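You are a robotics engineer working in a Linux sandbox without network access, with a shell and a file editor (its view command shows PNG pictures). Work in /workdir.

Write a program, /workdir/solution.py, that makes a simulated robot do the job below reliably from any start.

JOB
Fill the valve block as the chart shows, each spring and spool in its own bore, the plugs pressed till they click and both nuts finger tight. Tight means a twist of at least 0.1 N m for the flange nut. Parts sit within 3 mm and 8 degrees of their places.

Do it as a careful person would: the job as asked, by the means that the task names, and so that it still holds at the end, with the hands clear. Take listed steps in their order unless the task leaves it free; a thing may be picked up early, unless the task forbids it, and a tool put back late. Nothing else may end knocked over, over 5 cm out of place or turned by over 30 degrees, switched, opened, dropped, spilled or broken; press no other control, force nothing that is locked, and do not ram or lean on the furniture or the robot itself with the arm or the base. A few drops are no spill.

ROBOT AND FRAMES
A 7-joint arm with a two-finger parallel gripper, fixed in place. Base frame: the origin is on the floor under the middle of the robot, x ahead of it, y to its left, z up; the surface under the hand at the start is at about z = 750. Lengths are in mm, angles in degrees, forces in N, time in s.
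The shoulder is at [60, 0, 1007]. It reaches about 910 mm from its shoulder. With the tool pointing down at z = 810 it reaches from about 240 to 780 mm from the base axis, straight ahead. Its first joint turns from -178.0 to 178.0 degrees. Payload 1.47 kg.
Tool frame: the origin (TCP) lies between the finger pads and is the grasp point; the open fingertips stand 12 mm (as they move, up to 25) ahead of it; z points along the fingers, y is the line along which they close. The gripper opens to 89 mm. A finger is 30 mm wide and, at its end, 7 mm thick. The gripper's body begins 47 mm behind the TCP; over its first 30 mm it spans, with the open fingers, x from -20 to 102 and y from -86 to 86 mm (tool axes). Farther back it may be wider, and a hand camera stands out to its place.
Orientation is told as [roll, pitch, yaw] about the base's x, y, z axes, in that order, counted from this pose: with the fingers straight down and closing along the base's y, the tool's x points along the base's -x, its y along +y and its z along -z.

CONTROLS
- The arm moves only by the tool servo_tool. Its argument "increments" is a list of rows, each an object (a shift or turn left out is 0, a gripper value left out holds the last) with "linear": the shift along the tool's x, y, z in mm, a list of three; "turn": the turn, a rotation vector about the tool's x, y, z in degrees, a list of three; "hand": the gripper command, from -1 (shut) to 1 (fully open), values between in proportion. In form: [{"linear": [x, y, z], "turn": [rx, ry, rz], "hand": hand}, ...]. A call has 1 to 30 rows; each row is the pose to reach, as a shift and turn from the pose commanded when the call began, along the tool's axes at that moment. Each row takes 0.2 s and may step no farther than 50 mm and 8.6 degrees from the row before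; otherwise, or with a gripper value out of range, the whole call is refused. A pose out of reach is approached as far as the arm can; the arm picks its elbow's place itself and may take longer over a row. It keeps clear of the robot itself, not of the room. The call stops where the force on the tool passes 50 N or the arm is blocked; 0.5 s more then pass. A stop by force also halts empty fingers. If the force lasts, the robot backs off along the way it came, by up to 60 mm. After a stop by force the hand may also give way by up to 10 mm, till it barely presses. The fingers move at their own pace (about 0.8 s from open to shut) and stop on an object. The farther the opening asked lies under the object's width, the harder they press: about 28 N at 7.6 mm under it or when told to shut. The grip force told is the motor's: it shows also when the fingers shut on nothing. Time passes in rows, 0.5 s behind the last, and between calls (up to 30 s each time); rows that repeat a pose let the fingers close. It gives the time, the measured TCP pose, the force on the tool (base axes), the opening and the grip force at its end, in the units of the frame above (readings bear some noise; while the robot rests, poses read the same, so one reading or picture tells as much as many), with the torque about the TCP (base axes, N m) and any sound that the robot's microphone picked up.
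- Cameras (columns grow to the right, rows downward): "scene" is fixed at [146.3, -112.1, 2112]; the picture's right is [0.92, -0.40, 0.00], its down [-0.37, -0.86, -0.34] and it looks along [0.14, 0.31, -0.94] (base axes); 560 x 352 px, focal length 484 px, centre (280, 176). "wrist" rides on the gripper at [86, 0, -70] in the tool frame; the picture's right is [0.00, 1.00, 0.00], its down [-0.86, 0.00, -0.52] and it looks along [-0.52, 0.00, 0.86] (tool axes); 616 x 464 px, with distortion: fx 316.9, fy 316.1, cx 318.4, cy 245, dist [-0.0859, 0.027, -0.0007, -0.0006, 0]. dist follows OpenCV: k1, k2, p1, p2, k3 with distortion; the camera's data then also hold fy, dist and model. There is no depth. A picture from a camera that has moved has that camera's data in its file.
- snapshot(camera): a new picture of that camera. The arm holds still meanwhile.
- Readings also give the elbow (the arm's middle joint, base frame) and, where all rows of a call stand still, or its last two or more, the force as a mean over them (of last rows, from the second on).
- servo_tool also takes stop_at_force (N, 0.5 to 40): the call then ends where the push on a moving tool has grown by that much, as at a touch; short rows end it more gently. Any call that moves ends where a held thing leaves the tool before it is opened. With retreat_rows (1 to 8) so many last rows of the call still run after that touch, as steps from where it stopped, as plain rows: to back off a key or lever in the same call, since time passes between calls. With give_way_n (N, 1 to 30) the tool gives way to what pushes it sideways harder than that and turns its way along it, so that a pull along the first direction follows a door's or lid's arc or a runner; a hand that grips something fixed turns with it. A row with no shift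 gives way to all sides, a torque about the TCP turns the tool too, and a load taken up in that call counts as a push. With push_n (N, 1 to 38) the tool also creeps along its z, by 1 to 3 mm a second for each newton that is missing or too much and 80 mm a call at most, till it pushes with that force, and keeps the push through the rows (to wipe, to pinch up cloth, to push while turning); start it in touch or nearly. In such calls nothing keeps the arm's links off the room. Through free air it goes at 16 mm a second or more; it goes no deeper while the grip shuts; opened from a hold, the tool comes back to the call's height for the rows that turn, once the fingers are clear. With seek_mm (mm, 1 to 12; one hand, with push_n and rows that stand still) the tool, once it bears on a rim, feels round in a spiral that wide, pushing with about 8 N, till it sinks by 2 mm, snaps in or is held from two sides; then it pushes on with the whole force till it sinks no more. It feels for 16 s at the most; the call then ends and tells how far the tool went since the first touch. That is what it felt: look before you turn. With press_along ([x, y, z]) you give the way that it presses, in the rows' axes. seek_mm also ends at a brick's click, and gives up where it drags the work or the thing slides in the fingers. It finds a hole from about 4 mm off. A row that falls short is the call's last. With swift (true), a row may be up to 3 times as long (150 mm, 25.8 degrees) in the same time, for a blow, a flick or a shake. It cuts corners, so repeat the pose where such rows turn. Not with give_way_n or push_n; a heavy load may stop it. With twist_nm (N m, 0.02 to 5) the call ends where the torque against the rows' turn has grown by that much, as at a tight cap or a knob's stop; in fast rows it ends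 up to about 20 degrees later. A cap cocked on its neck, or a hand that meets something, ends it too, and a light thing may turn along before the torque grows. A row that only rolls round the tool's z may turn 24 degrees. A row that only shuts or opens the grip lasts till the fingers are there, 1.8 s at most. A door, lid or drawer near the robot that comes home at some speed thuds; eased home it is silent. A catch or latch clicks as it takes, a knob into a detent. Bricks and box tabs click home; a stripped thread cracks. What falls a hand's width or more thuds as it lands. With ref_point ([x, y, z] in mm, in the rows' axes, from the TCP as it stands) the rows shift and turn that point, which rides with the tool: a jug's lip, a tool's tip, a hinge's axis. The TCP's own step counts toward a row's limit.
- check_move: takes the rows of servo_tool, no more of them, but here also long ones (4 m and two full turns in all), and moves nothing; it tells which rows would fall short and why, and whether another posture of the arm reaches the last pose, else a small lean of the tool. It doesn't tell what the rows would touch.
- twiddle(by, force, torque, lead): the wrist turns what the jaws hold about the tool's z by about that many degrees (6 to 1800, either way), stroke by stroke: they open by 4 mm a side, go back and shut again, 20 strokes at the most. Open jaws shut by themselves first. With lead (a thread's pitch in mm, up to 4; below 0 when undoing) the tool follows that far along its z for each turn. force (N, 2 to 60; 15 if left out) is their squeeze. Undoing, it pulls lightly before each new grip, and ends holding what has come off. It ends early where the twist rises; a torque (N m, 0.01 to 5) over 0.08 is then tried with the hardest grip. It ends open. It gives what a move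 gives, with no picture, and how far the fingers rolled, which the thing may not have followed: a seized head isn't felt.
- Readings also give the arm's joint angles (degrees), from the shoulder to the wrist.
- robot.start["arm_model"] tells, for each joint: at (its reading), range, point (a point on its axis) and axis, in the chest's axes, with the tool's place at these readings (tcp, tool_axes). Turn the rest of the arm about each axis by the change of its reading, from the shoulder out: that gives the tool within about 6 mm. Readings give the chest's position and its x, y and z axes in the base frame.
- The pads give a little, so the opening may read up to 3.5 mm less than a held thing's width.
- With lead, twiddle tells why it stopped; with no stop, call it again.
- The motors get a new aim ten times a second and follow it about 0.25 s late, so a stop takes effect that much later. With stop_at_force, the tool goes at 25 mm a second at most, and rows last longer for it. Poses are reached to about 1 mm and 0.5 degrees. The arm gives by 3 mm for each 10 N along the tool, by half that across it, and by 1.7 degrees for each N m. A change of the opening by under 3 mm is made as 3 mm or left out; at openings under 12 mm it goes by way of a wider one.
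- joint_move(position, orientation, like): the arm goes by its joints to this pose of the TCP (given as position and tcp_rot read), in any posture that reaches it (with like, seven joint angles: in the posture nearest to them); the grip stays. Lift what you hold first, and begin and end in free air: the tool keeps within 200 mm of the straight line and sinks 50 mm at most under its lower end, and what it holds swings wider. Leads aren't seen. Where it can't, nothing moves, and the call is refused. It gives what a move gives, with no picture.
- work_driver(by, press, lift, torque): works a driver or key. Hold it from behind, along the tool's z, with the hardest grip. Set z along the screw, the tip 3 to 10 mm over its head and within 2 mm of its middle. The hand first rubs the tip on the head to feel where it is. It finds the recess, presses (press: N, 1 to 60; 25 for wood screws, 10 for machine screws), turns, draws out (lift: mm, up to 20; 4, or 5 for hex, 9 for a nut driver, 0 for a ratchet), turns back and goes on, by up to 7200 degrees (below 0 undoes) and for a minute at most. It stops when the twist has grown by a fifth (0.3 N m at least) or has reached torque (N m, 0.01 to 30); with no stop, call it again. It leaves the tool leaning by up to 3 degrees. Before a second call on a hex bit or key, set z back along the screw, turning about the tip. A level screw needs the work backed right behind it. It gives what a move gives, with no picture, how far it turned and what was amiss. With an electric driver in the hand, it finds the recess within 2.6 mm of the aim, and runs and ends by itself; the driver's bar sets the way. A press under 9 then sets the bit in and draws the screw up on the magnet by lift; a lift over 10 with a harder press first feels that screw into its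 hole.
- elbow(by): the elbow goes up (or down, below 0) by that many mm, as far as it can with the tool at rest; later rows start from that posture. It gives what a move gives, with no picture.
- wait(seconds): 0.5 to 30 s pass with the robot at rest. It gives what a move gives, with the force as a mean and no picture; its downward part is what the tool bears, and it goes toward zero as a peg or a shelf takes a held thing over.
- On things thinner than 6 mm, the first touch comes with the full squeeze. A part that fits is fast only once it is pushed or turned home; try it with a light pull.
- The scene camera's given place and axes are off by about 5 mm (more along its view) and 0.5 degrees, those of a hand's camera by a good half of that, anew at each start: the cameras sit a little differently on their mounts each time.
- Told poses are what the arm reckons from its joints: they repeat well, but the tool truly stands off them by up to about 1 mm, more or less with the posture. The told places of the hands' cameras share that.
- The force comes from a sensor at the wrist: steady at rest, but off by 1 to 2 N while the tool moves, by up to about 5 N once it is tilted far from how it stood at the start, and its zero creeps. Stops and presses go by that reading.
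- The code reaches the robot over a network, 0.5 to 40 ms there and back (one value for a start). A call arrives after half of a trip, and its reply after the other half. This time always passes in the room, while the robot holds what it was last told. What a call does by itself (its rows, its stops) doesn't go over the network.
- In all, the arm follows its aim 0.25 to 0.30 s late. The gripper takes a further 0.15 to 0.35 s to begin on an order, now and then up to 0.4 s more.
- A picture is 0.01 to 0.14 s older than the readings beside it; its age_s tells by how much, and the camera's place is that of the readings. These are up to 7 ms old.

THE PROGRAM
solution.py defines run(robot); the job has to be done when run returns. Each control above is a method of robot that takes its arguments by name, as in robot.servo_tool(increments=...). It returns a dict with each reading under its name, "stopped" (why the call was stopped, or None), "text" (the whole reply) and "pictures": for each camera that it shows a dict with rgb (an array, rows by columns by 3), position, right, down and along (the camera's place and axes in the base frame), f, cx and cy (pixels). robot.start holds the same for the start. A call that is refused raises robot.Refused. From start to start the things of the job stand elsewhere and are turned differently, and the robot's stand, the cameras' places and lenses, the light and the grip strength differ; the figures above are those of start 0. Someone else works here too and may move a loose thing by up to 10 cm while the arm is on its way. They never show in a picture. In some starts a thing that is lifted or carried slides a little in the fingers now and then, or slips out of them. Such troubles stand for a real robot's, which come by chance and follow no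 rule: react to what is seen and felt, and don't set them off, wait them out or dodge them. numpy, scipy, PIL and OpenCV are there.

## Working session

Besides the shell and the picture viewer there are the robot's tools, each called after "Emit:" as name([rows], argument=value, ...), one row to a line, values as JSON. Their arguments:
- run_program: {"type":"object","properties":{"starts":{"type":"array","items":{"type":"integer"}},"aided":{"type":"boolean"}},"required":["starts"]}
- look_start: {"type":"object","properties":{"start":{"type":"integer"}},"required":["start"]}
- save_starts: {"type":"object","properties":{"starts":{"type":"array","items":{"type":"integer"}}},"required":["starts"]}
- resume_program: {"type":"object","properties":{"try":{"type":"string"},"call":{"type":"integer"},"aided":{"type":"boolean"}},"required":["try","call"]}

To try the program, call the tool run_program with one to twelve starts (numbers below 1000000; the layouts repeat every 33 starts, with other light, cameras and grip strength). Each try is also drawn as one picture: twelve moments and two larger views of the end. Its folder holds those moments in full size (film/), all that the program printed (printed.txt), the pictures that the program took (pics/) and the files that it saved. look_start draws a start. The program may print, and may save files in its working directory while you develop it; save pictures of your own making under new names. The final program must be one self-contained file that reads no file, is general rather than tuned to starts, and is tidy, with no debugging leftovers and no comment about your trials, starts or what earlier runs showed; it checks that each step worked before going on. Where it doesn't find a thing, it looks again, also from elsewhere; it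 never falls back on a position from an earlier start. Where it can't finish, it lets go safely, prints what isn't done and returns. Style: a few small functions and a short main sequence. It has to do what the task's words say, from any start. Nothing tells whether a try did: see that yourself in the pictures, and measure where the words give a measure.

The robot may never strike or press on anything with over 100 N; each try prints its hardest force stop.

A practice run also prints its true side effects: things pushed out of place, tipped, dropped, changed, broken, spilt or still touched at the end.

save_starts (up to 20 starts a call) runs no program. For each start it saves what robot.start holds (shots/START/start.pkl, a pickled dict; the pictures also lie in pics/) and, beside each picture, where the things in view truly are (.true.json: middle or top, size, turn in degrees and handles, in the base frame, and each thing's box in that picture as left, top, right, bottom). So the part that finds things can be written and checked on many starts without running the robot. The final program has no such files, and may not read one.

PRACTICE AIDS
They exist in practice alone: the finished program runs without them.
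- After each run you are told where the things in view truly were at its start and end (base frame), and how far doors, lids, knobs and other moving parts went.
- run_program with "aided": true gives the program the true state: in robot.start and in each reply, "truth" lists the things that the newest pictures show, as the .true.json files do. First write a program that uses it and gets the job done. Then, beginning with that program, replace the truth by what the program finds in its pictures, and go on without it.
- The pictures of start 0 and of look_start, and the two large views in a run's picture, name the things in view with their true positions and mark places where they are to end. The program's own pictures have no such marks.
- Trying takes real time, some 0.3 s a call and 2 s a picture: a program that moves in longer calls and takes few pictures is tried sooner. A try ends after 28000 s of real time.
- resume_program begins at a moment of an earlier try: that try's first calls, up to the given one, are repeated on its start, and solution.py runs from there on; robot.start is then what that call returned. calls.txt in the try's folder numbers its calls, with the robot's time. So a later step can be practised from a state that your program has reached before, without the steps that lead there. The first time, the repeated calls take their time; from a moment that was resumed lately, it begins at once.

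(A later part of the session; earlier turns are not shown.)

Emit:
run_program(starts=[3,4,6,9,12,14,16,21,22,23,26,31], aided=true)

```text
start 3: the program ran to its end; ended at 1422 s after 756 calls; force stops 0; side effects: none; picture: runs/018_start3/film.png
truly, at the start (base frame, mm): purple spring middle [338.0, 298.0, 761.0], turned -93.0 degrees; gold spool middle [413.0, 482.0, 771.0], turned 67.0 degrees; blue spring middle [401.0, 525.0, 763.0], turned 10.0 degrees; silver spool middle [568.0, 250.0, 769.0], turned 83.0 degrees; yellow spring middle [472.0, 227.0, 760.0], turned 166.0 degrees; red spool middle [389.0, 301.0, 772.0], turned -67.0 degrees; green spring middle [334.0, 576.0, 762.0], turned -169.0 degrees; black spool middle [495.0, 366.0, 758.0], turned 136.0 degrees; retaining bar middle [672.0, 156.0, 764.0], turned -45.0 degrees; bore plug middle [407.0, 360.0, 760.0], turned -114.0 degrees; bore plug middle [493.0, 120.0, 760.0], turned 139.0 degrees; bore plug middle [744.0, 221.0, 760.0], turned 123.0 degrees; bore plug middle [818.0, 180.0, 760.0], turned -23.0 degrees; flange nut middle [688.0, -37.0, 755.0], turned -26.0 degrees; flange nut middle [512.0, 262.0, 755.0], turned -72.0 degrees; seal kit middle [191.0, 629.0, 759.0], turned 41.0 degrees
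truly, at the end (base frame, mm): retaining bar middle [566.0, 368.0, 849.0], turned -45.0 degrees; flange nut middle [509.0, 424.0, 857.0], turned -4.0 degrees; flange nut middle [622.0, 311.0, 857.0], turned -63.0 degrees
truly, parts that move: blue mailer right lid wing turns from 90 (shut) to 0 (open) degrees: 0 at the start, 0 to 0 on the way, 0 at the end; blue mailer right inner wall turns from 90 (shut) to 0 (open) degrees: 0 at the start, 0 to 0 on the way, 0 at the end
The valve block is filled, its plugs have clicked and both nuts are tight.

start 4: the program ran to its end; ended at 1669 s after 988 calls; force stops 0; side effects: none; picture: runs/018_start4/film.png
truly, at the start (base frame, mm): purple spring middle [393.0, 562.0, 761.0], turned 0.0 degrees; gold spool middle [206.0, 462.0, 775.0], turned 109.0 degrees; blue spring middle [4.0, 591.0, 763.0], turned -3.0 degrees; silver spool middle [469.0, 505.0, 769.0], turned -166.0 degrees; yellow spring middle [130.0, 759.0, 760.0], turned -129.0 degrees; red spool middle [257.0, 440.0, 772.0], turned 87.0 degrees; green spring middle [324.0, 573.0, 768.0], turned 166.0 degrees; black spool middle [209.0, 372.0, 770.0], turned -86.0 degrees; retaining bar middle [495.0, 262.0, 764.0], turned -45.0 degrees; bore plug middle [668.0, 476.0, 760.0], turned -113.0 degrees; bore plug middle [278.0, 387.0, 760.0], turned -148.0 degrees; bore plug middle [600.0, 163.0, 760.0], turned 135.0 degrees; bore plug middle [659.0, 260.0, 760.0], turned 109.0 degrees; flange nut middle [286.0, 596.0, 755.0], turned 160.0 degrees; flange nut middle [377.0, 238.0, 755.0], turned -46.0 degrees; valve chart middle [517.0, 695.0, 908.0], turned -41.0 degrees
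truly, at the end (base frame, mm): retaining bar middle [389.0, 474.0, 849.0], turned 135.0 degrees; flange nut middle [332.0, 530.0, 857.0], turned 150.0 degrees
truly, parts that move: blue mailer right inner wall turns from 90 (shut) to 0 (open) degrees: 0 at the start, 0 to 0 on the way, 0 at the end; blue mailer right front ear turns from 90 (shut) to 0 (open) degrees: -0 at the start, -0 to -0 on the way, -0 at the end
Mishap: the yellow spring was not found.
Mishap: the yellow spring was not found.
The valve block is filled, its plugs have clicked and both nuts are tight.

start 6: the program ran to its end; ended at 1540 s after 812 calls; force stops 0; side effects: none; picture: runs/018_start6/film.png
truly, at the start (base frame, mm): purple spring middle [531.0, 271.0, 761.0], turned -117.0 degrees; gold spool middle [524.0, 231.0, 771.0], turned -83.0 degrees; blue spring middle [566.0, 259.0, 758.0], turned -91.0 degrees; silver spool middle [393.0, 632.0, 769.0], turned 177.0 degrees; yellow spring middle [488.0, 215.0, 760.0], turned -135.0 degrees; red spool middle [447.0, 230.0, 772.0], turned 21.0 degrees; green spring middle [410.0, 346.0, 762.0], turned -179.0 degrees; black spool middle [599.0, 93.0, 770.0], turned -40.0 degrees; retaining bar middle [535.0, 35.0, 764.0], turned -90.0 degrees; bore plug middle [510.0, 175.0, 760.0], turned 154.0 degrees; bore plug middle [406.0, 12.0, 760.0], turned 167.0 degrees; bore plug middle [616.0, -61.0, 760.0], turned 115.0 degrees; bore plug middle [719.0, 88.0, 760.0], turned -2.0 degrees; flange nut middle [467.0, 330.0, 755.0], turned -152.0 degrees; flange nut middle [568.0, 309.0, 755.0], turned 137.0 degrees
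truly, at the end (base frame, mm): retaining bar middle [610.0, 261.0, 849.0], turned -90.0 degrees; flange nut middle [610.0, 340.0, 857.0], turned 160.0 degrees; flange nut middle [610.0, 180.0, 857.0], turned 144.0 degrees
truly, parts that move: blue mailer right inner wall turns from 90 (shut) to 0 (open) degrees: 0 at the start, 0 to 0 on the way, 0 at the end; blue mailer right wall top turns from 90 (shut) to 0 (open) degrees: 0 at the start, 0 to 0 on the way, 0 at the end; blue mailer right back ear turns from 90 (shut) to 0 (open) degrees: 0 at the start, 0 to 0 on the way, 0 at the end; blue mailer right front ear turns from 90 (shut) to 0 (open) degrees: -0 at the start, -0 to -0 on the way, -0 at the end; blue mailer right outer wall turns from 90 (shut) to 0 (open) degrees: -0 at the start, -0 to -0 on the way, -0 at the end
Mishap: the gold spool slipped out of the fingers.
Mishap: the bore plug is no longer where it was.
The valve block is filled, its plugs have clicked and both nuts are tight.

start 9: the program ran to its end; ended at 1334 s after 679 calls; force stops 0; side effects: none; picture: runs/018_start9/film.png
truly, at the start (base frame, mm): purple spring middle [419.0, 271.0, 761.0], turned 63.0 degrees; gold spool middle [440.0, 457.0, 771.0], turned -72.0 degrees; blue spring middle [499.0, 190.0, 763.0], turned 75.0 degrees; silver spool middle [366.0, 291.0, 769.0], turned -72.0 degrees; yellow spring middle [410.0, 613.0, 760.0], turned -166.0 degrees; red spool middle [463.0, 516.0, 772.0], turned 154.0 degrees; green spring middle [480.0, 340.0, 762.0], turned 114.0 degrees; black spool middle [515.0, 300.0, 770.0], turned -138.0 degrees; retaining bar middle [707.0, 120.0, 764.0], turned -45.0 degrees; bore plug middle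 [650.0, 73.0, 760.0], turned 99.0 degrees; bore plug middle [706.0, 336.0, 760.0], turned -115.0 degrees; bore plug middle [551.0, 201.0, 760.0], turned -61.0 degrees; bore plug middle [743.0, 181.0, 760.0], turned 109.0 degrees; flange nut middle [615.0, 205.0, 755.0], turned -43.0 degrees; flange nut middle [644.0, 393.0, 755.0], turned 20.0 degrees
truly, at the end (base frame, mm): retaining bar middle [601.0, 333.0, 849.0], turned -45.0 degrees; flange nut middle [544.0, 389.0, 857.0], turned -32.0 degrees; flange nut middle [658.0, 276.0, 857.0], turned 160.0 degrees
truly, parts that move: blue mailer right inner wall turns from 90 (shut) to 0 (open) degrees: 0 at the start, 0 to 0 on the way, 0 at the end; blue mailer right wall top turns from 90 (shut) to 0 (open) degrees: 0 at the start, 0 to 0 on the way, 0 at the end; blue mailer right back ear turns from 90 (shut) to 0 (open) degrees: 0 at the start, 0 to 0 on the way, 0 at the end
The valve block is filled, its plugs have clicked and both nuts are tight.

start 12: the program ran to its end; ended at 2126 s after 1168 calls; force stops 0; side effects: none; picture: runs/018_start12/film.png
truly, at the start (base frame, mm): purple spring middle [448.0, 425.0, 757.0], turned 121.0 degrees; gold spool middle [491.0, 504.0, 771.0], turned -123.0 degrees; blue spring middle [639.0, 116.0, 763.0], turned -141.0 degrees; silver spool middle [642.0, 338.0, 769.0], turned -22.0 degrees; yellow spring middle [630.0, 443.0, 760.0], turned -8.0 degrees; red spool middle [432.0, 510.0, 772.0], turned 99.0 degrees; green spring middle [489.0, 124.0, 762.0], turned 42.0 degrees; black spool middle [447.0, 355.0, 758.0], turned -90.0 degrees; retaining bar middle [485.0, -115.0, 764.0], turned -90.0 degrees; bore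 plug middle [390.0, 176.0, 760.0], turned -151.0 degrees; bore plug middle [576.0, -125.0, 760.0], turned 117.0 degrees; bore plug middle [419.0, 81.0, 760.0], turned 42.0 degrees; bore plug middle [625.0, -8.0, 760.0], turned 37.0 degrees; flange nut middle [437.0, 154.0, 755.0], turned -144.0 degrees; flange nut middle [516.0, 67.0, 755.0], turned 27.0 degrees; seal kit middle [480.0, 560.0, 759.0], turned -4.0 degrees
truly, at the end (base frame, mm): retaining bar middle [560.0, 109.0, 849.0], turned 90.0 degrees; flange nut middle [560.0, 190.0, 857.0], turned 163.0 degrees; flange nut middle [560.0, 30.0, 857.0], turned 12.0 degrees; valve chart middle [785.0, 64.0, 908.0], turned -92.0 degrees
Mishap: a move was refused (it found no way there; nothing moved).
Mishap: the purple spring was not found.
Mishap: the purple spring was not found.
Mishap: the green spring was not found.
The valve block is filled, its plugs have clicked and both nuts are tight.

start 14: the program ran to its end; ended at 1446 s after 746 calls; force stops 0; side effects: none; picture: runs/018_start14/film.png
truly, at the start (base frame, mm): purple spring middle [413.0, 464.0, 765.0], turned 86.0 degrees; gold spool middle [366.0, 712.0, 771.0], turned -79.0 degrees; blue spring middle [236.0, 482.0, 763.0], turned -175.0 degrees; silver spool middle [246.0, 651.0, 769.0], turned 9.0 degrees; red spool middle [549.0, 535.0, 772.0], turned -24.0 degrees; green spring middle [490.0, 332.0, 762.0], turned 88.0 degrees; black spool middle [314.0, 483.0, 768.0], turned -156.0 degrees; retaining bar middle [672.0, 226.0, 764.0], turned -45.0 degrees; bore plug middle [797.0, 94.0, 760.0], turned -95.0 degrees; bore plug middle [711.0, 112.0, 760.0], turned -117.0 degrees; bore plug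 middle [555.0, 217.0, 760.0], turned 175.0 degrees; bore plug middle [415.0, 357.0, 760.0], turned 173.0 degrees; flange nut middle [596.0, 129.0, 755.0], turned 91.0 degrees; flange nut middle [522.0, 363.0, 755.0], turned -3.0 degrees
truly, at the end (base frame, mm): retaining bar middle [566.0, 438.0, 849.0], turned -45.0 degrees; flange nut middle [622.0, 382.0, 857.0], turned 87.0 degrees; flange nut middle [509.0, 495.0, 857.0], turned 115.0 degrees
truly, parts that move: blue mailer right inner wall turns from 90 (shut) to 0 (open) degrees: 0 at the start, 0 to 0 on the way, 0 at the end; blue mailer right wall top turns from 90 (shut) to 0 (open) degrees: 0 at the start, 0 to 0 on the way, 0 at the end; blue mailer right front ear turns from 90 (shut) to 0 (open) degrees: -0 at the start, -0 to -0 on the way, -0 at the end; blue mailer right outer wall turns from 90 (shut) to 0 (open) degrees: -0 at the start, -0 to -0 on the way, -0 at the end; blue mailer right back ear turns from 90 (shut) to 0 (open) degrees: 0 at the start, 0 to 0 on the way, 0 at the end
Mishap: the green spring is no longer where it was.
The valve block is filled, its plugs have clicked and both nuts are tight.

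start 16: the program ran to its end; ended at 1466 s after 750 calls; force stops 0; side effects: none; picture: runs/018_start16/film.png
truly, at the start (base frame, mm): purple spring middle [322.0, 626.0, 761.0], turned -47.0 degrees; gold spool middle [192.0, 461.0, 771.0], turned 162.0 degrees; blue spring middle [426.0, 398.0, 763.0], turned -176.0 degrees; silver spool middle [394.0, 546.0, 759.0], turned -133.0 degrees; yellow spring middle [140.0, 491.0, 760.0], turned 80.0 degrees; red spool middle [457.0, 558.0, 772.0], turned 5.0 degrees; green spring middle [371.0, 258.0, 762.0], turned -56.0 degrees; black spool middle [545.0, 488.0, 770.0], turned 137.0 degrees; retaining bar middle [601.0, 226.0, 764.0], turned -45.0 degrees; bore plug middle [304.0, 377.0, 760.0], turned 19.0 degrees; bore plug middle [719.0, 245.0, 760.0], turned 3.0 degrees; bore plug middle [664.0, 396.0, 760.0], turned -28.0 degrees; bore plug middle [402.0, 327.0, 760.0], turned 7.0 degrees; flange nut middle [581.0, 318.0, 755.0], turned -120.0 degrees; flange nut middle [350.0, 305.0, 755.0], turned 128.0 degrees
truly, at the end (base frame, mm): retaining bar middle [495.0, 439.0, 849.0], turned 135.0 degrees; flange nut middle [438.0, 495.0, 857.0], turned -49.0 degrees; flange nut middle [552.0, 382.0, 857.0], turned 159.0 degrees
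truly, parts that move: blue mailer right inner wall turns from 90 (shut) to 0 (open) degrees: 0 at the start, 0 to 0 on the way, 0 at the end
Mishap: the flange nut slipped out of the fingers.
The valve block is filled, its plugs have clicked and both nuts are tight.

start 21: the program ran to its end; ended at 1661 s after 896 calls; force stops 0; side effects: none; picture: runs/018_start21/film.png
truly, at the start (base frame, mm): purple spring middle [193.0, 584.0, 761.0], turned 114.0 degrees; gold spool middle [184.0, 674.0, 771.0], turned 78.0 degrees; blue spring middle [192.0, 305.0, 763.0], turned -165.0 degrees; silver spool middle [177.0, 462.0, 769.0], turned 82.0 degrees; yellow spring middle [128.0, 403.0, 760.0], turned -112.0 degrees; red spool middle [289.0, 566.0, 772.0], turned 62.0 degrees; green spring middle [136.0, 656.0, 762.0], turned 102.0 degrees; black spool middle [507.0, 316.0, 758.0], turned 50.0 degrees; retaining bar middle [495.0, 191.0, 764.0], turned -45.0 degrees; bore plug middle [497.0, 18.0, 760.0], turned 162.0 degrees; bore plug middle [279.0, 284.0, 760.0], turned 131.0 degrees; bore plug middle [283.0, 413.0, 760.0], turned -82.0 degrees; bore plug middle [545.0, 356.0, 760.0], turned 73.0 degrees; flange nut middle [505.0, 102.0, 755.0], turned 62.0 degrees; flange nut middle [384.0, 296.0, 755.0], turned 14.0 degrees; valve chart middle [504.0, 594.0, 908.0], turned -45.0 degrees
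truly, at the end (base frame, mm): black spool middle [428.0, 139.0, 770.0], turned 152.0 degrees; retaining bar middle [388.0, 403.0, 849.0], turned 135.0 degrees; flange nut middle [445.0, 346.0, 857.0], turned -133.0 degrees; flange nut middle [332.0, 460.0, 857.0], turned 161.0 degrees
truly, parts that move: blue mailer right inner wall turns from 90 (shut) to 0 (open) degrees: 0 at the start, 0 to 0 on the way, 0 at the end; blue mailer right wall top turns from 90 (shut) to 0 (open) degrees: 0 at the start, 0 to 0 on the way, 0 at the end; blue mailer right back ear turns from 90 (shut) to 0 (open) degrees: 0 at the start, 0 to 0 on the way, 0 at the end; blue mailer right outer wall turns from 90 (shut) to 0 (open) degrees: -0 at the start, -0 to -0 on the way, -0 at the end; blue mailer right front ear turns from 90 (shut) to 0 (open) degrees: -0 at the start, -0 to -0 on the way, -0 at the end
Mishap: the gold spool slipped out of the fingers.
Mishap: the black spool slipped out of the fingers.
Mishap: the bore plug is no longer where it was.
Mishap: the flange nut slipped out of the fingers.
The valve block is filled, its plugs have clicked and both nuts are tight.

start 22: the program ran to its end; ended at 717 s after 403 calls; force stops 0; side effects: none; picture: runs/018_start22/film.png
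truly, at the start (base frame, mm): purple spring middle [131.0, 544.0, 757.0], turned -166.0 degrees; blue spring middle [370.0, 166.0, 763.0], turned -34.0 degrees; silver spool middle [556.0, 417.0, 769.0], turned -77.0 degrees; yellow spring middle [344.0, 490.0, 760.0], turned -127.0 degrees; red spool middle [283.0, 642.0, 772.0], turned -136.0 degrees; green spring middle [400.0, 552.0, 762.0], turned 56.0 degrees; black spool middle [274.0, 705.0, 770.0], turned -15.0 degrees; retaining bar middle [566.0, 191.0, 764.0], turned -45.0 degrees; bore plug middle [409.0, 204.0, 760.0], turned 51.0 degrees; bore plug middle [405.0, 306.0, 760.0], turned -78.0 degrees; bore plug middle [419.0, 361.0, 760.0], turned -60.0 degrees; bore plug middle [592.0, 277.0, 760.0], turned 129.0 degrees; flange nut middle [353.0, 376.0, 755.0], turned 6.0 degrees; flange nut middle [503.0, 64.0, 755.0], turned 95.0 degrees
truly, at the end (base frame, mm): silver spool middle [553.0, 404.0, 759.0], turned 3.0 degrees; yellow spring middle [407.0, 324.0, 756.0], turned 89.0 degrees; red spool middle [283.0, 642.0, 772.0], turned -136.0 degrees; green spring middle [400.0, 552.0, 762.0], turned 56.0 degrees; black spool middle [274.0, 705.0, 770.0], turned -15.0 degrees; retaining bar middle [566.0, 191.0, 764.0], turned -45.0 degrees; bore plug middle [409.0, 204.0, 760.0], turned 51.0 degrees; bore plug middle [405.0, 306.0, 760.0], turned -78.0 degrees; bore plug middle [419.0, 361.0, 760.0], turned -60.0 degrees; bore plug middle [592.0, 277.0, 760.0], turned 129.0 degrees; flange nut middle [353.0, 376.0, 755.0], turned 6.0 degrees; flange nut middle [503.0, 64.0, 755.0], turned 95.0 degrees
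truly, parts that move: blue mailer right inner wall turns from 90 (shut) to 0 (open) degrees: 0 at the start, 0 to 0 on the way, 0 at the end; blue mailer right wall top turns from 90 (shut) to 0 (open) degrees: 0 at the start, 0 to 0 on the way, 0 at the end; blue mailer right back ear turns from 90 (shut) to 0 (open) degrees: 0 at the start, 0 to 0 on the way, 0 at the end; blue mailer right front ear turns from 90 (shut) to 0 (open) degrees: -0 at the start, -0 to -0 on the way, -0 at the end; blue mailer right outer wall turns from 90 (shut) to 0 (open) degrees: -0 at the start, -0 to -0 on the way, -0 at the end
Mishap: the silver spool slipped out of the fingers.
Mishap: the yellow spring slipped out of the fingers.
Mishap: there is no way to take hold of the yellow spring.
Mishap: there is no way to take hold of the yellow spring.
Mishap: there is no way to take hold of the yellow spring.
Mishap: there is no way to take hold of the yellow spring.
Stopped: the yellow spring could not be fitted. Not done: yellow spring in bore 3, red spool in bore 3, green spring in bore 4, black spool in bore 4, plug in bore 1, plug in bore 2, plug in bore 3, plug in bore 4, bar on the studs, nut 1, nut 2.

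start 23: the program ran to its end; ended at 1391 s after 701 calls; force stops 0; side effects: none; picture: runs/018_start23/film.png
truly, at the start (base frame, mm): purple spring middle [405.0, 592.0, 761.0], turned 147.0 degrees; gold spool middle [536.0, 438.0, 771.0], turned -147.0 degrees; blue spring middle [599.0, 537.0, 763.0], turned 59.0 degrees; silver spool middle [422.0, 461.0, 769.0], turned 62.0 degrees; yellow spring middle [492.0, 441.0, 760.0], turned -28.0 degrees; red spool middle [670.0, 595.0, 772.0], turned 79.0 degrees; green spring middle [388.0, 344.0, 762.0], turned -73.0 degrees; black spool middle [546.0, 701.0, 758.0], turned -180.0 degrees; retaining bar middle [535.0, 135.0, 764.0], turned -90.0 degrees; bore plug middle [541.0, 392.0, 760.0], turned 156.0 degrees; bore plug middle [626.0, 129.0, 760.0], turned -26.0 degrees; bore plug middle [427.0, 142.0, 760.0], turned 6.0 degrees; bore plug middle [718.0, 33.0, 760.0], turned -62.0 degrees; flange nut middle [480.0, 4.0, 755.0], turned -171.0 degrees; flange nut middle [535.0, 297.0, 755.0], turned -48.0 degrees; valve chart middle [817.0, 336.0, 908.0], turned -94.0 degrees
truly, at the end (base frame, mm): retaining bar middle [610.0, 361.0, 849.0], turned -90.0 degrees; flange nut middle [610.0, 440.0, 857.0], turned -145.0 degrees; flange nut middle [610.0, 280.0, 857.0], turned 160.0 degrees; pinion pin middle [470.0, -94.0, 772.0], turned -90.0 degrees
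truly, parts that move: blue mailer right inner wall turns from 90 (shut) to 0 (open) degrees: 0 at the start, 0 to 0 on the way, 0 at the end; blue mailer right wall top turns from 90 (shut) to 0 (open) degrees: 0 at the start, 0 to 0 on the way, 0 at the end; blue mailer right front ear turns from 90 (shut) to 0 (open) degrees: -0 at the start, -0 to -0 on the way, -0 at the end; blue mailer right outer wall turns from 90 (shut) to 0 (open) degrees: -0 at the start, -0 to -0 on the way, -0 at the end; blue mailer right back ear turns from 90 (shut) to 0 (open) degrees: 0 at the start, 0 to 0 on the way, 0 at the end; blue mailer right lid wing turns from 90 (shut) to 0 (open) degrees: 0 at the start, 0 to 0 on the way, 0 at the end
The valve block is filled, its plugs have clicked and both nuts are tight.

start 26: the program ran to its end; ended at 1601 s after 833 calls; force stops 0; side effects: none; picture: runs/018_start26/film.png
truly, at the start (base frame, mm): purple spring middle [139.0, 567.0, 761.0], turned -161.0 degrees; gold spool middle [172.0, 404.0, 771.0], turned 175.0 degrees; blue spring middle [179.0, 599.0, 763.0], turned -106.0 degrees; silver spool middle [402.0, 304.0, 769.0], turned 136.0 degrees; yellow spring middle [508.0, 62.0, 760.0], turned 4.0 degrees; red spool middle [416.0, 511.0, 772.0], turned -4.0 degrees; green spring middle [381.0, 474.0, 762.0], turned 15.0 degrees; black spool middle [208.0, 382.0, 770.0], turned 151.0 degrees; retaining bar middle [601.0, 156.0, 764.0], turned -45.0 degrees; bore plug middle [635.0, 223.0, 760.0], turned -139.0 degrees; bore plug middle [584.0, 44.0, 760.0], turned -28.0 degrees; bore plug middle [750.0, 336.0, 760.0], turned 83.0 degrees; bore plug middle [617.0, 10.0, 760.0],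 turned -26.0 degrees; flange nut middle [716.0, 68.0, 755.0], turned -101.0 degrees
truly, at the end (base frame, mm): retaining bar middle [495.0, 368.0, 849.0], turned -45.0 degrees; flange nut middle [552.0, 311.0, 857.0], turned -79.0 degrees; flange nut middle [438.0, 424.0, 857.0], turned -62.0 degrees
truly, parts that move: blue mailer right inner wall turns from 90 (shut) to 0 (open) degrees: 0 at the start, 0 to 0 on the way, 0 at the end; blue mailer right wall top turns from 90 (shut) to 0 (open) degrees: 0 at the start, 0 to 0 on the way, 0 at the end; blue mailer right front ear turns from 90 (shut) to 0 (open) degrees: -0 at the start, -0 to -0 on the way, -0 at the end; blue mailer right outer wall turns from 90 (shut) to 0 (open) degrees: -0 at the start, -0 to -0 on the way, -0 at the end
Mishap: the flange nut slipped out of the fingers.
Mishap: the blue spring slipped out of the fingers.
Mishap: the blue spring is no longer where it was.
The valve block is filled, its plugs have clicked and both nuts are tight.

start 31: the program ran to its end; ended at 1422 s after 725 calls; force stops 0; side effects: none; picture: runs/018_start31/film.png
truly, at the start (base frame, mm): purple spring middle [205.0, 503.0, 761.0], turned -74.0 degrees; gold spool middle [422.0, 300.0, 771.0], turned -36.0 degrees; blue spring middle [270.0, 432.0, 763.0], turned 59.0 degrees; silver spool middle [505.0, 223.0, 769.0], turned -97.0 degrees; yellow spring middle [646.0, 236.0, 760.0], turned 150.0 degrees; red spool middle [356.0, 325.0, 772.0], turned -24.0 degrees; green spring middle [512.0, 385.0, 758.0], turned 52.0 degrees; black spool middle [597.0, 277.0, 770.0], turned 9.0 degrees; retaining bar middle [742.0, 156.0, 764.0], turned -45.0 degrees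; bore plug middle [807.0, 192.0, 760.0], turned 103.0 degrees; bore plug middle [491.0, 319.0, 760.0], turned -66.0 degrees; bore plug middle [535.0, 265.0, 760.0], turned -53.0 degrees; bore plug middle [799.0, 22.0, 760.0], turned -42.0 degrees; flange nut middle [647.0, 154.0, 755.0], turned -59.0 degrees; flange nut middle [526.0, 184.0, 755.0], turned -19.0 degrees
truly, at the end (base frame, mm): retaining bar middle [637.0, 368.0, 849.0], turned -45.0 degrees; flange nut middle [580.0, 424.0, 857.0], turned -64.0 degrees; flange nut middle [693.0, 311.0, 857.0], turned -19.0 degrees
truly, parts that move: blue mailer right inner wall turns from 90 (shut) to 0 (open) degrees: 0 at the start, 0 to 0 on the way, 0 at the end
Mishap: the bore plug is no longer where it was.
The valve block is filled, its plugs have clicked and both nuts are tight.
```

```bash
cd /workdir && ls && wc -l src/*.py && ls runs | tail -30
```

```text
base.py
blk.py
build.sh
cam.py
dev.py
devrun.py
exp1.py
exp2.py
exp3.py
exp4.py
exp5.py
exp6.py
exp7.py
insp.py
lg.sh
lib.py
mk.sh
mont.py
pics
runs
shots
sol016.py
solution.py
src
src_015
st.py
start0
sub.py
t1.py
t10.py
t11.py
t12.py
t13.py
t14.py
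t15.py
t16.py
t17.py
t18.py
t19.py
t2.py
t3.py
t4.py
t5.py
t6.py
t6r.py
t7.py
t8.py
t9.py
tr.py
viz
  109 src/a_geom.py
   37 src/a_hand.py
  101 src/a_view.py
   72 src/b_block.py
  153 src/c_arm.py
  120 src/d_parts.py
   92 src/e_bench.py
  166 src/f_find.py
  154 src/g_plan.py
  161 src/h_cell.py
  104 src/h_handle.py
  203 src/h_job.py
 1472 total
013_start27
014_start0
014_start7
015_start0
015_start7
016_start0
016_start1
016_start12
016_start16
016_start18
016_start2
016_start27
016_start3
016_start4
016_start5
016_start6
016_start9
017_start9
018_start12
018_start14
018_start16
018_start21
018_start22
018_start23
018_start26
018_start3
018_start31
018_start4
018_start6
018_start9
```

```bash
cd /workdir && cat src/h_job.py
```

```text
# ---------------------------------------------------------------- fitting the parts, and checking them

BORE_DEPTH, SPOOL_DEPTH, PLUG_DEPTH = 70.0, 10.0, 8.0
PITCH, FINGER_TIGHT = 1.25, 0.2


def place(cell, kind, x, height):
    """A part upright on the block's middle line, its lower end this far over the block's top."""
    return Part(kind, Pose(cell.block.out([x, 0.0, height + kind.length / 2]), cell.block.axes))


def seat(cell, kind, x):
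    """A part where it belongs in the finished block."""
    heights = {PLUG: -PLUG_DEPTH, BAR: PILLAR_HEIGHT, NUT: PILLAR_HEIGHT + BAR.length}
    return place(cell, kind, x, heights.get(kind, -BORE_DEPTH if kind in SPRINGS else -SPOOL_DEPTH - kind.length))


def drop_in(cell, kind, x):
    """Leads a spring or spool into its bore as far as the fingers can follow, and lets it go."""
    heights = (12.0 - kind.length, -24.0) if kind in SPOOLS else (9.0 - kind.length, -8.0, -4.0, 0.0, 2.0, 4.0)
    pose = bring(cell, [place(cell, kind, x, height) for height in heights])
    room = cell.relief().widened(1).headroom(pose.out(hand_points(cell.gap)))
    if cell.lower(pose.shifted(UP * (1.5 - room))) > 2.5:
        cell.arm.press(5, seek_mm=2.5)
    let_go(cell)


def feel_bore(cell, x, height):
    """How far what is in a bore stands over a height, once it has been eased in if it was caught at the mouth."""
    for _ in range(2):
        if (over := cell.feel(x, height)) < 3.0:
            return over
        cell.arm.press(6, seek_mm=3)
    return cell.feel(x, height)


def bore_colour(cell, part):
    """The hue, purity and brightness of a seated part's top, seen from straight above, against the block's face."""
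    axes = tool_axes(cell.back)
    mouth = part.pose.at * (1 - UP) + cell.block.at * UP
    view = cell.look_over(Pose(mouth + 50.0 * UP - axes[:, 0] * CAMERA_AT[0], axes))
    rings = np.linspace(-2.5, -0.5, 5)[:, None, None] + part.kind.width / 2
    top = view.sample(view.rgb.astype(np.float32), part.pose.out(rings * RING + UP * part.kind.length / 2))
    face = view.sample(view.rgb.astype(np.float32), mouth + 13.0 * RING[None])
    hue, purity, light = colorsys.rgb_to_hsv(*(top.mean((0, 1)) / np.median(face, (0, 1))))
    return 360.0 * hue, purity, light


def check_bore(cell, kind, x):
    """Whether nothing stands out of the bore, and the part shows in it: a spring only dimly, far down."""
    if feel_bore(cell, x, 0.0) > 3.0:
        return False
    hue, purity, light = bore_colour(cell, seat(cell, kind, x))
    coloured = kind.colour not in HUES or (purity > 0.25 and abs(wrap(hue - HUES[kind.colour][0])) < 45.0)
    return coloured and (kind in SPRINGS or light > 0.07)


def set_plug(cell, kind, x):
    cell.arm.clicks = 0
    if cell.lower(bring(cell, [seat(cell, kind, x)])) > 2.5:
        cell.arm.press(10, seek_mm=3)
    let_go(cell)


def press_plug(cell, kind, x):
    """Presses the plug till it clicks, if there is one in the bore."""
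    for force in (34, 38, 38):
        if not -2.5 < feel_bore(cell, x, kind.length - PLUG_DEPTH) < 3.0:
            return False
        cell.arm.press(force)
        if cell.arm.clicks:
            return True
    raise Trouble("the plug does not click home")


def lay_bar(cell, kind, x):
    """Lowers the bar over both studs, trying a little to each side while it meets their tops."""
    pose = bring(cell, [place(cell, kind, x, STUD_HEIGHT - 4.0)])
    for shift in np.vstack([0.0 * UP, 1.5 * RING[::4], 3.0 * RING[2::3]]):
        if cell.lower(pose.shifted(shift)) < 2.0:
            cell.lower(pose.shifted(shift + UP * (PILLAR_HEIGHT - STUD_HEIGHT + 3.0)), 6.0)
            return let_go(cell)
        cell.plumb(pose.shifted(shift + 8.0 * UP), 2.0)
        cell.check_hold()
    raise Trouble("the bar does not go over the studs")


def seen_height(cell, kind, x):
    """How far over its seat two close pictures show a part; endless if they don't show it there."""
    part = seat(cell, kind, x)
    views = close_views(cell, part)
    seen = refine(best_shift(part, views, cell.fixed, np.outer(np.arange(10.0), UP)), views, cell.fixed)
    off = seen.pose.at - part.pose.at
    return off[2] if seen.score > LIKELY and np.linalg.norm(off[:2]) < 3.5 else np.inf


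def check_bar(cell, kind, x):
    return seen_height(cell, kind, x) < 2.5


def twiddle(cell, by):
    """Turns the nut between the fingers; tells whether it became tight."""
    reading = cell.arm.note(cell.arm.call("twiddle", by=by, lead=PITCH * np.sign(by), torque=FINGER_TIGHT))
    return "torque asked for" in (reading["stopped"] or "")


def start_nut(cell, kind, x):
    """Sets a nut on its stud and gives it its first turns."""
    if not 1.5 < cell.lower(bring(cell, [place(cell, kind, x, STUD_HEIGHT)]).shifted(-4.0 * UP)) < 8.0:
        raise Trouble("the nut did not meet its stud")
    twiddle(cell, 1080)
    let_go(cell)


def tighten_nut(cell, kind, x):
    """Runs the nut down till it is tight on the bar, if there is one on the stud."""
    tight, foot = False, PILLAR_HEIGHT + BAR.length
    for _ in range(4):
        height = seen_height(cell, kind, x)
        if height == np.inf or (tight and height < 2.5):
            return height < 2.5
        pose = Pose(cell.block.out([x, 0.0, foot + height + 4.0 + tip_ahead(kind.width)]), tool_axes(cell.back))
        cell.hover(pose, 15.0)
        cell.lower(pose)
        if tight:
            twiddle(cell, -360)
        for _ in range(int(height / PITCH / 2) + 2):
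            if tight := twiddle(cell, 720):
                break
        let_go(cell)
    raise Trouble("the nut does not run down tight")


# ---------------------------------------------------------------- the job

def steps():
    """Each step's wording, the part's kind and its place along the block, how it is put in and how finished."""
    bores = list(enumerate(zip(BORE_X, SPRINGS, SPOOLS), 1))
    return ([(f"{kind.name} in bore {n}", kind, x, drop_in, check_bore) for n, (x, *kinds) in bores for kind in kinds]
            + [(f"plug in bore {n}", PLUG, x, set_plug, press_plug) for n, (x, *_) in bores]
            + [("bar on the studs", BAR, 0.0, lay_bar, check_bar)]
            + [(f"nut {n}", NUT, x, start_nut, tighten_nut) for n, x in enumerate(STUD_X, 1)])


@contextlib.contextmanager
def mishaps(cell):
    """Tells of a trouble that is worth another try, and frees the hand after it."""
    try:
        yield
    except Trouble as trouble:
        print(f"Mishap: {trouble}.")
        free_hand(cell)


def hemmed_in(cell, nut):
    """Whether the hand could no longer get at a nut once the block is built up."""
    relief = cell.relief(without=nut).plus([s for _, kind, x, _, _ in steps() for s in seat(cell, kind, x).solids])
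    return not first_move(nut, spare_places(NUT, relief), relief.widened(2))


def set_out_nuts(cell):
    for _ in range(4):
        nut = next((part for part in cell.loose if part.kind is NUT and hemmed_in(cell, part)), None)
        if not nut:
            return
        with mishaps(cell):
            if seen := look_closely(cell, nut):
                move_aside(cell, seen)
            else:
                cell.survey()


def install(cell, wording, kind, x, put_in, finish):
    """Puts a part in, over again till it is found in its seat."""
    for _ in range(5):
        with mishaps(cell):
            put_in(cell, kind, x)
        if finish(cell, kind, x):
            cell.wanted.remove(kind)
            cell.fixed = cell.fixed.plus(seat(cell, kind, x).solids)
            return
    raise Trouble(f"the {kind.name} could not be fitted")


def run(robot):
    todo, cell = steps(), None
    try:
        cell = Cell(Arm(robot))
        cell.survey()
        cell.calibrate()
        set_out_nuts(cell)
        while todo:
            install(cell, *todo[0])
            todo.pop(0)
        print("The valve block is filled, its plugs have clicked and both nuts are tight.")
    except Trouble as trouble:
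        print(f"Stopped: {trouble}. Not done: " + ", ".join(step[0] for step in todo) + ".")
    if cell:
        with contextlib.suppress(Trouble):
            free_hand(cell)
            cell.go_home()
```

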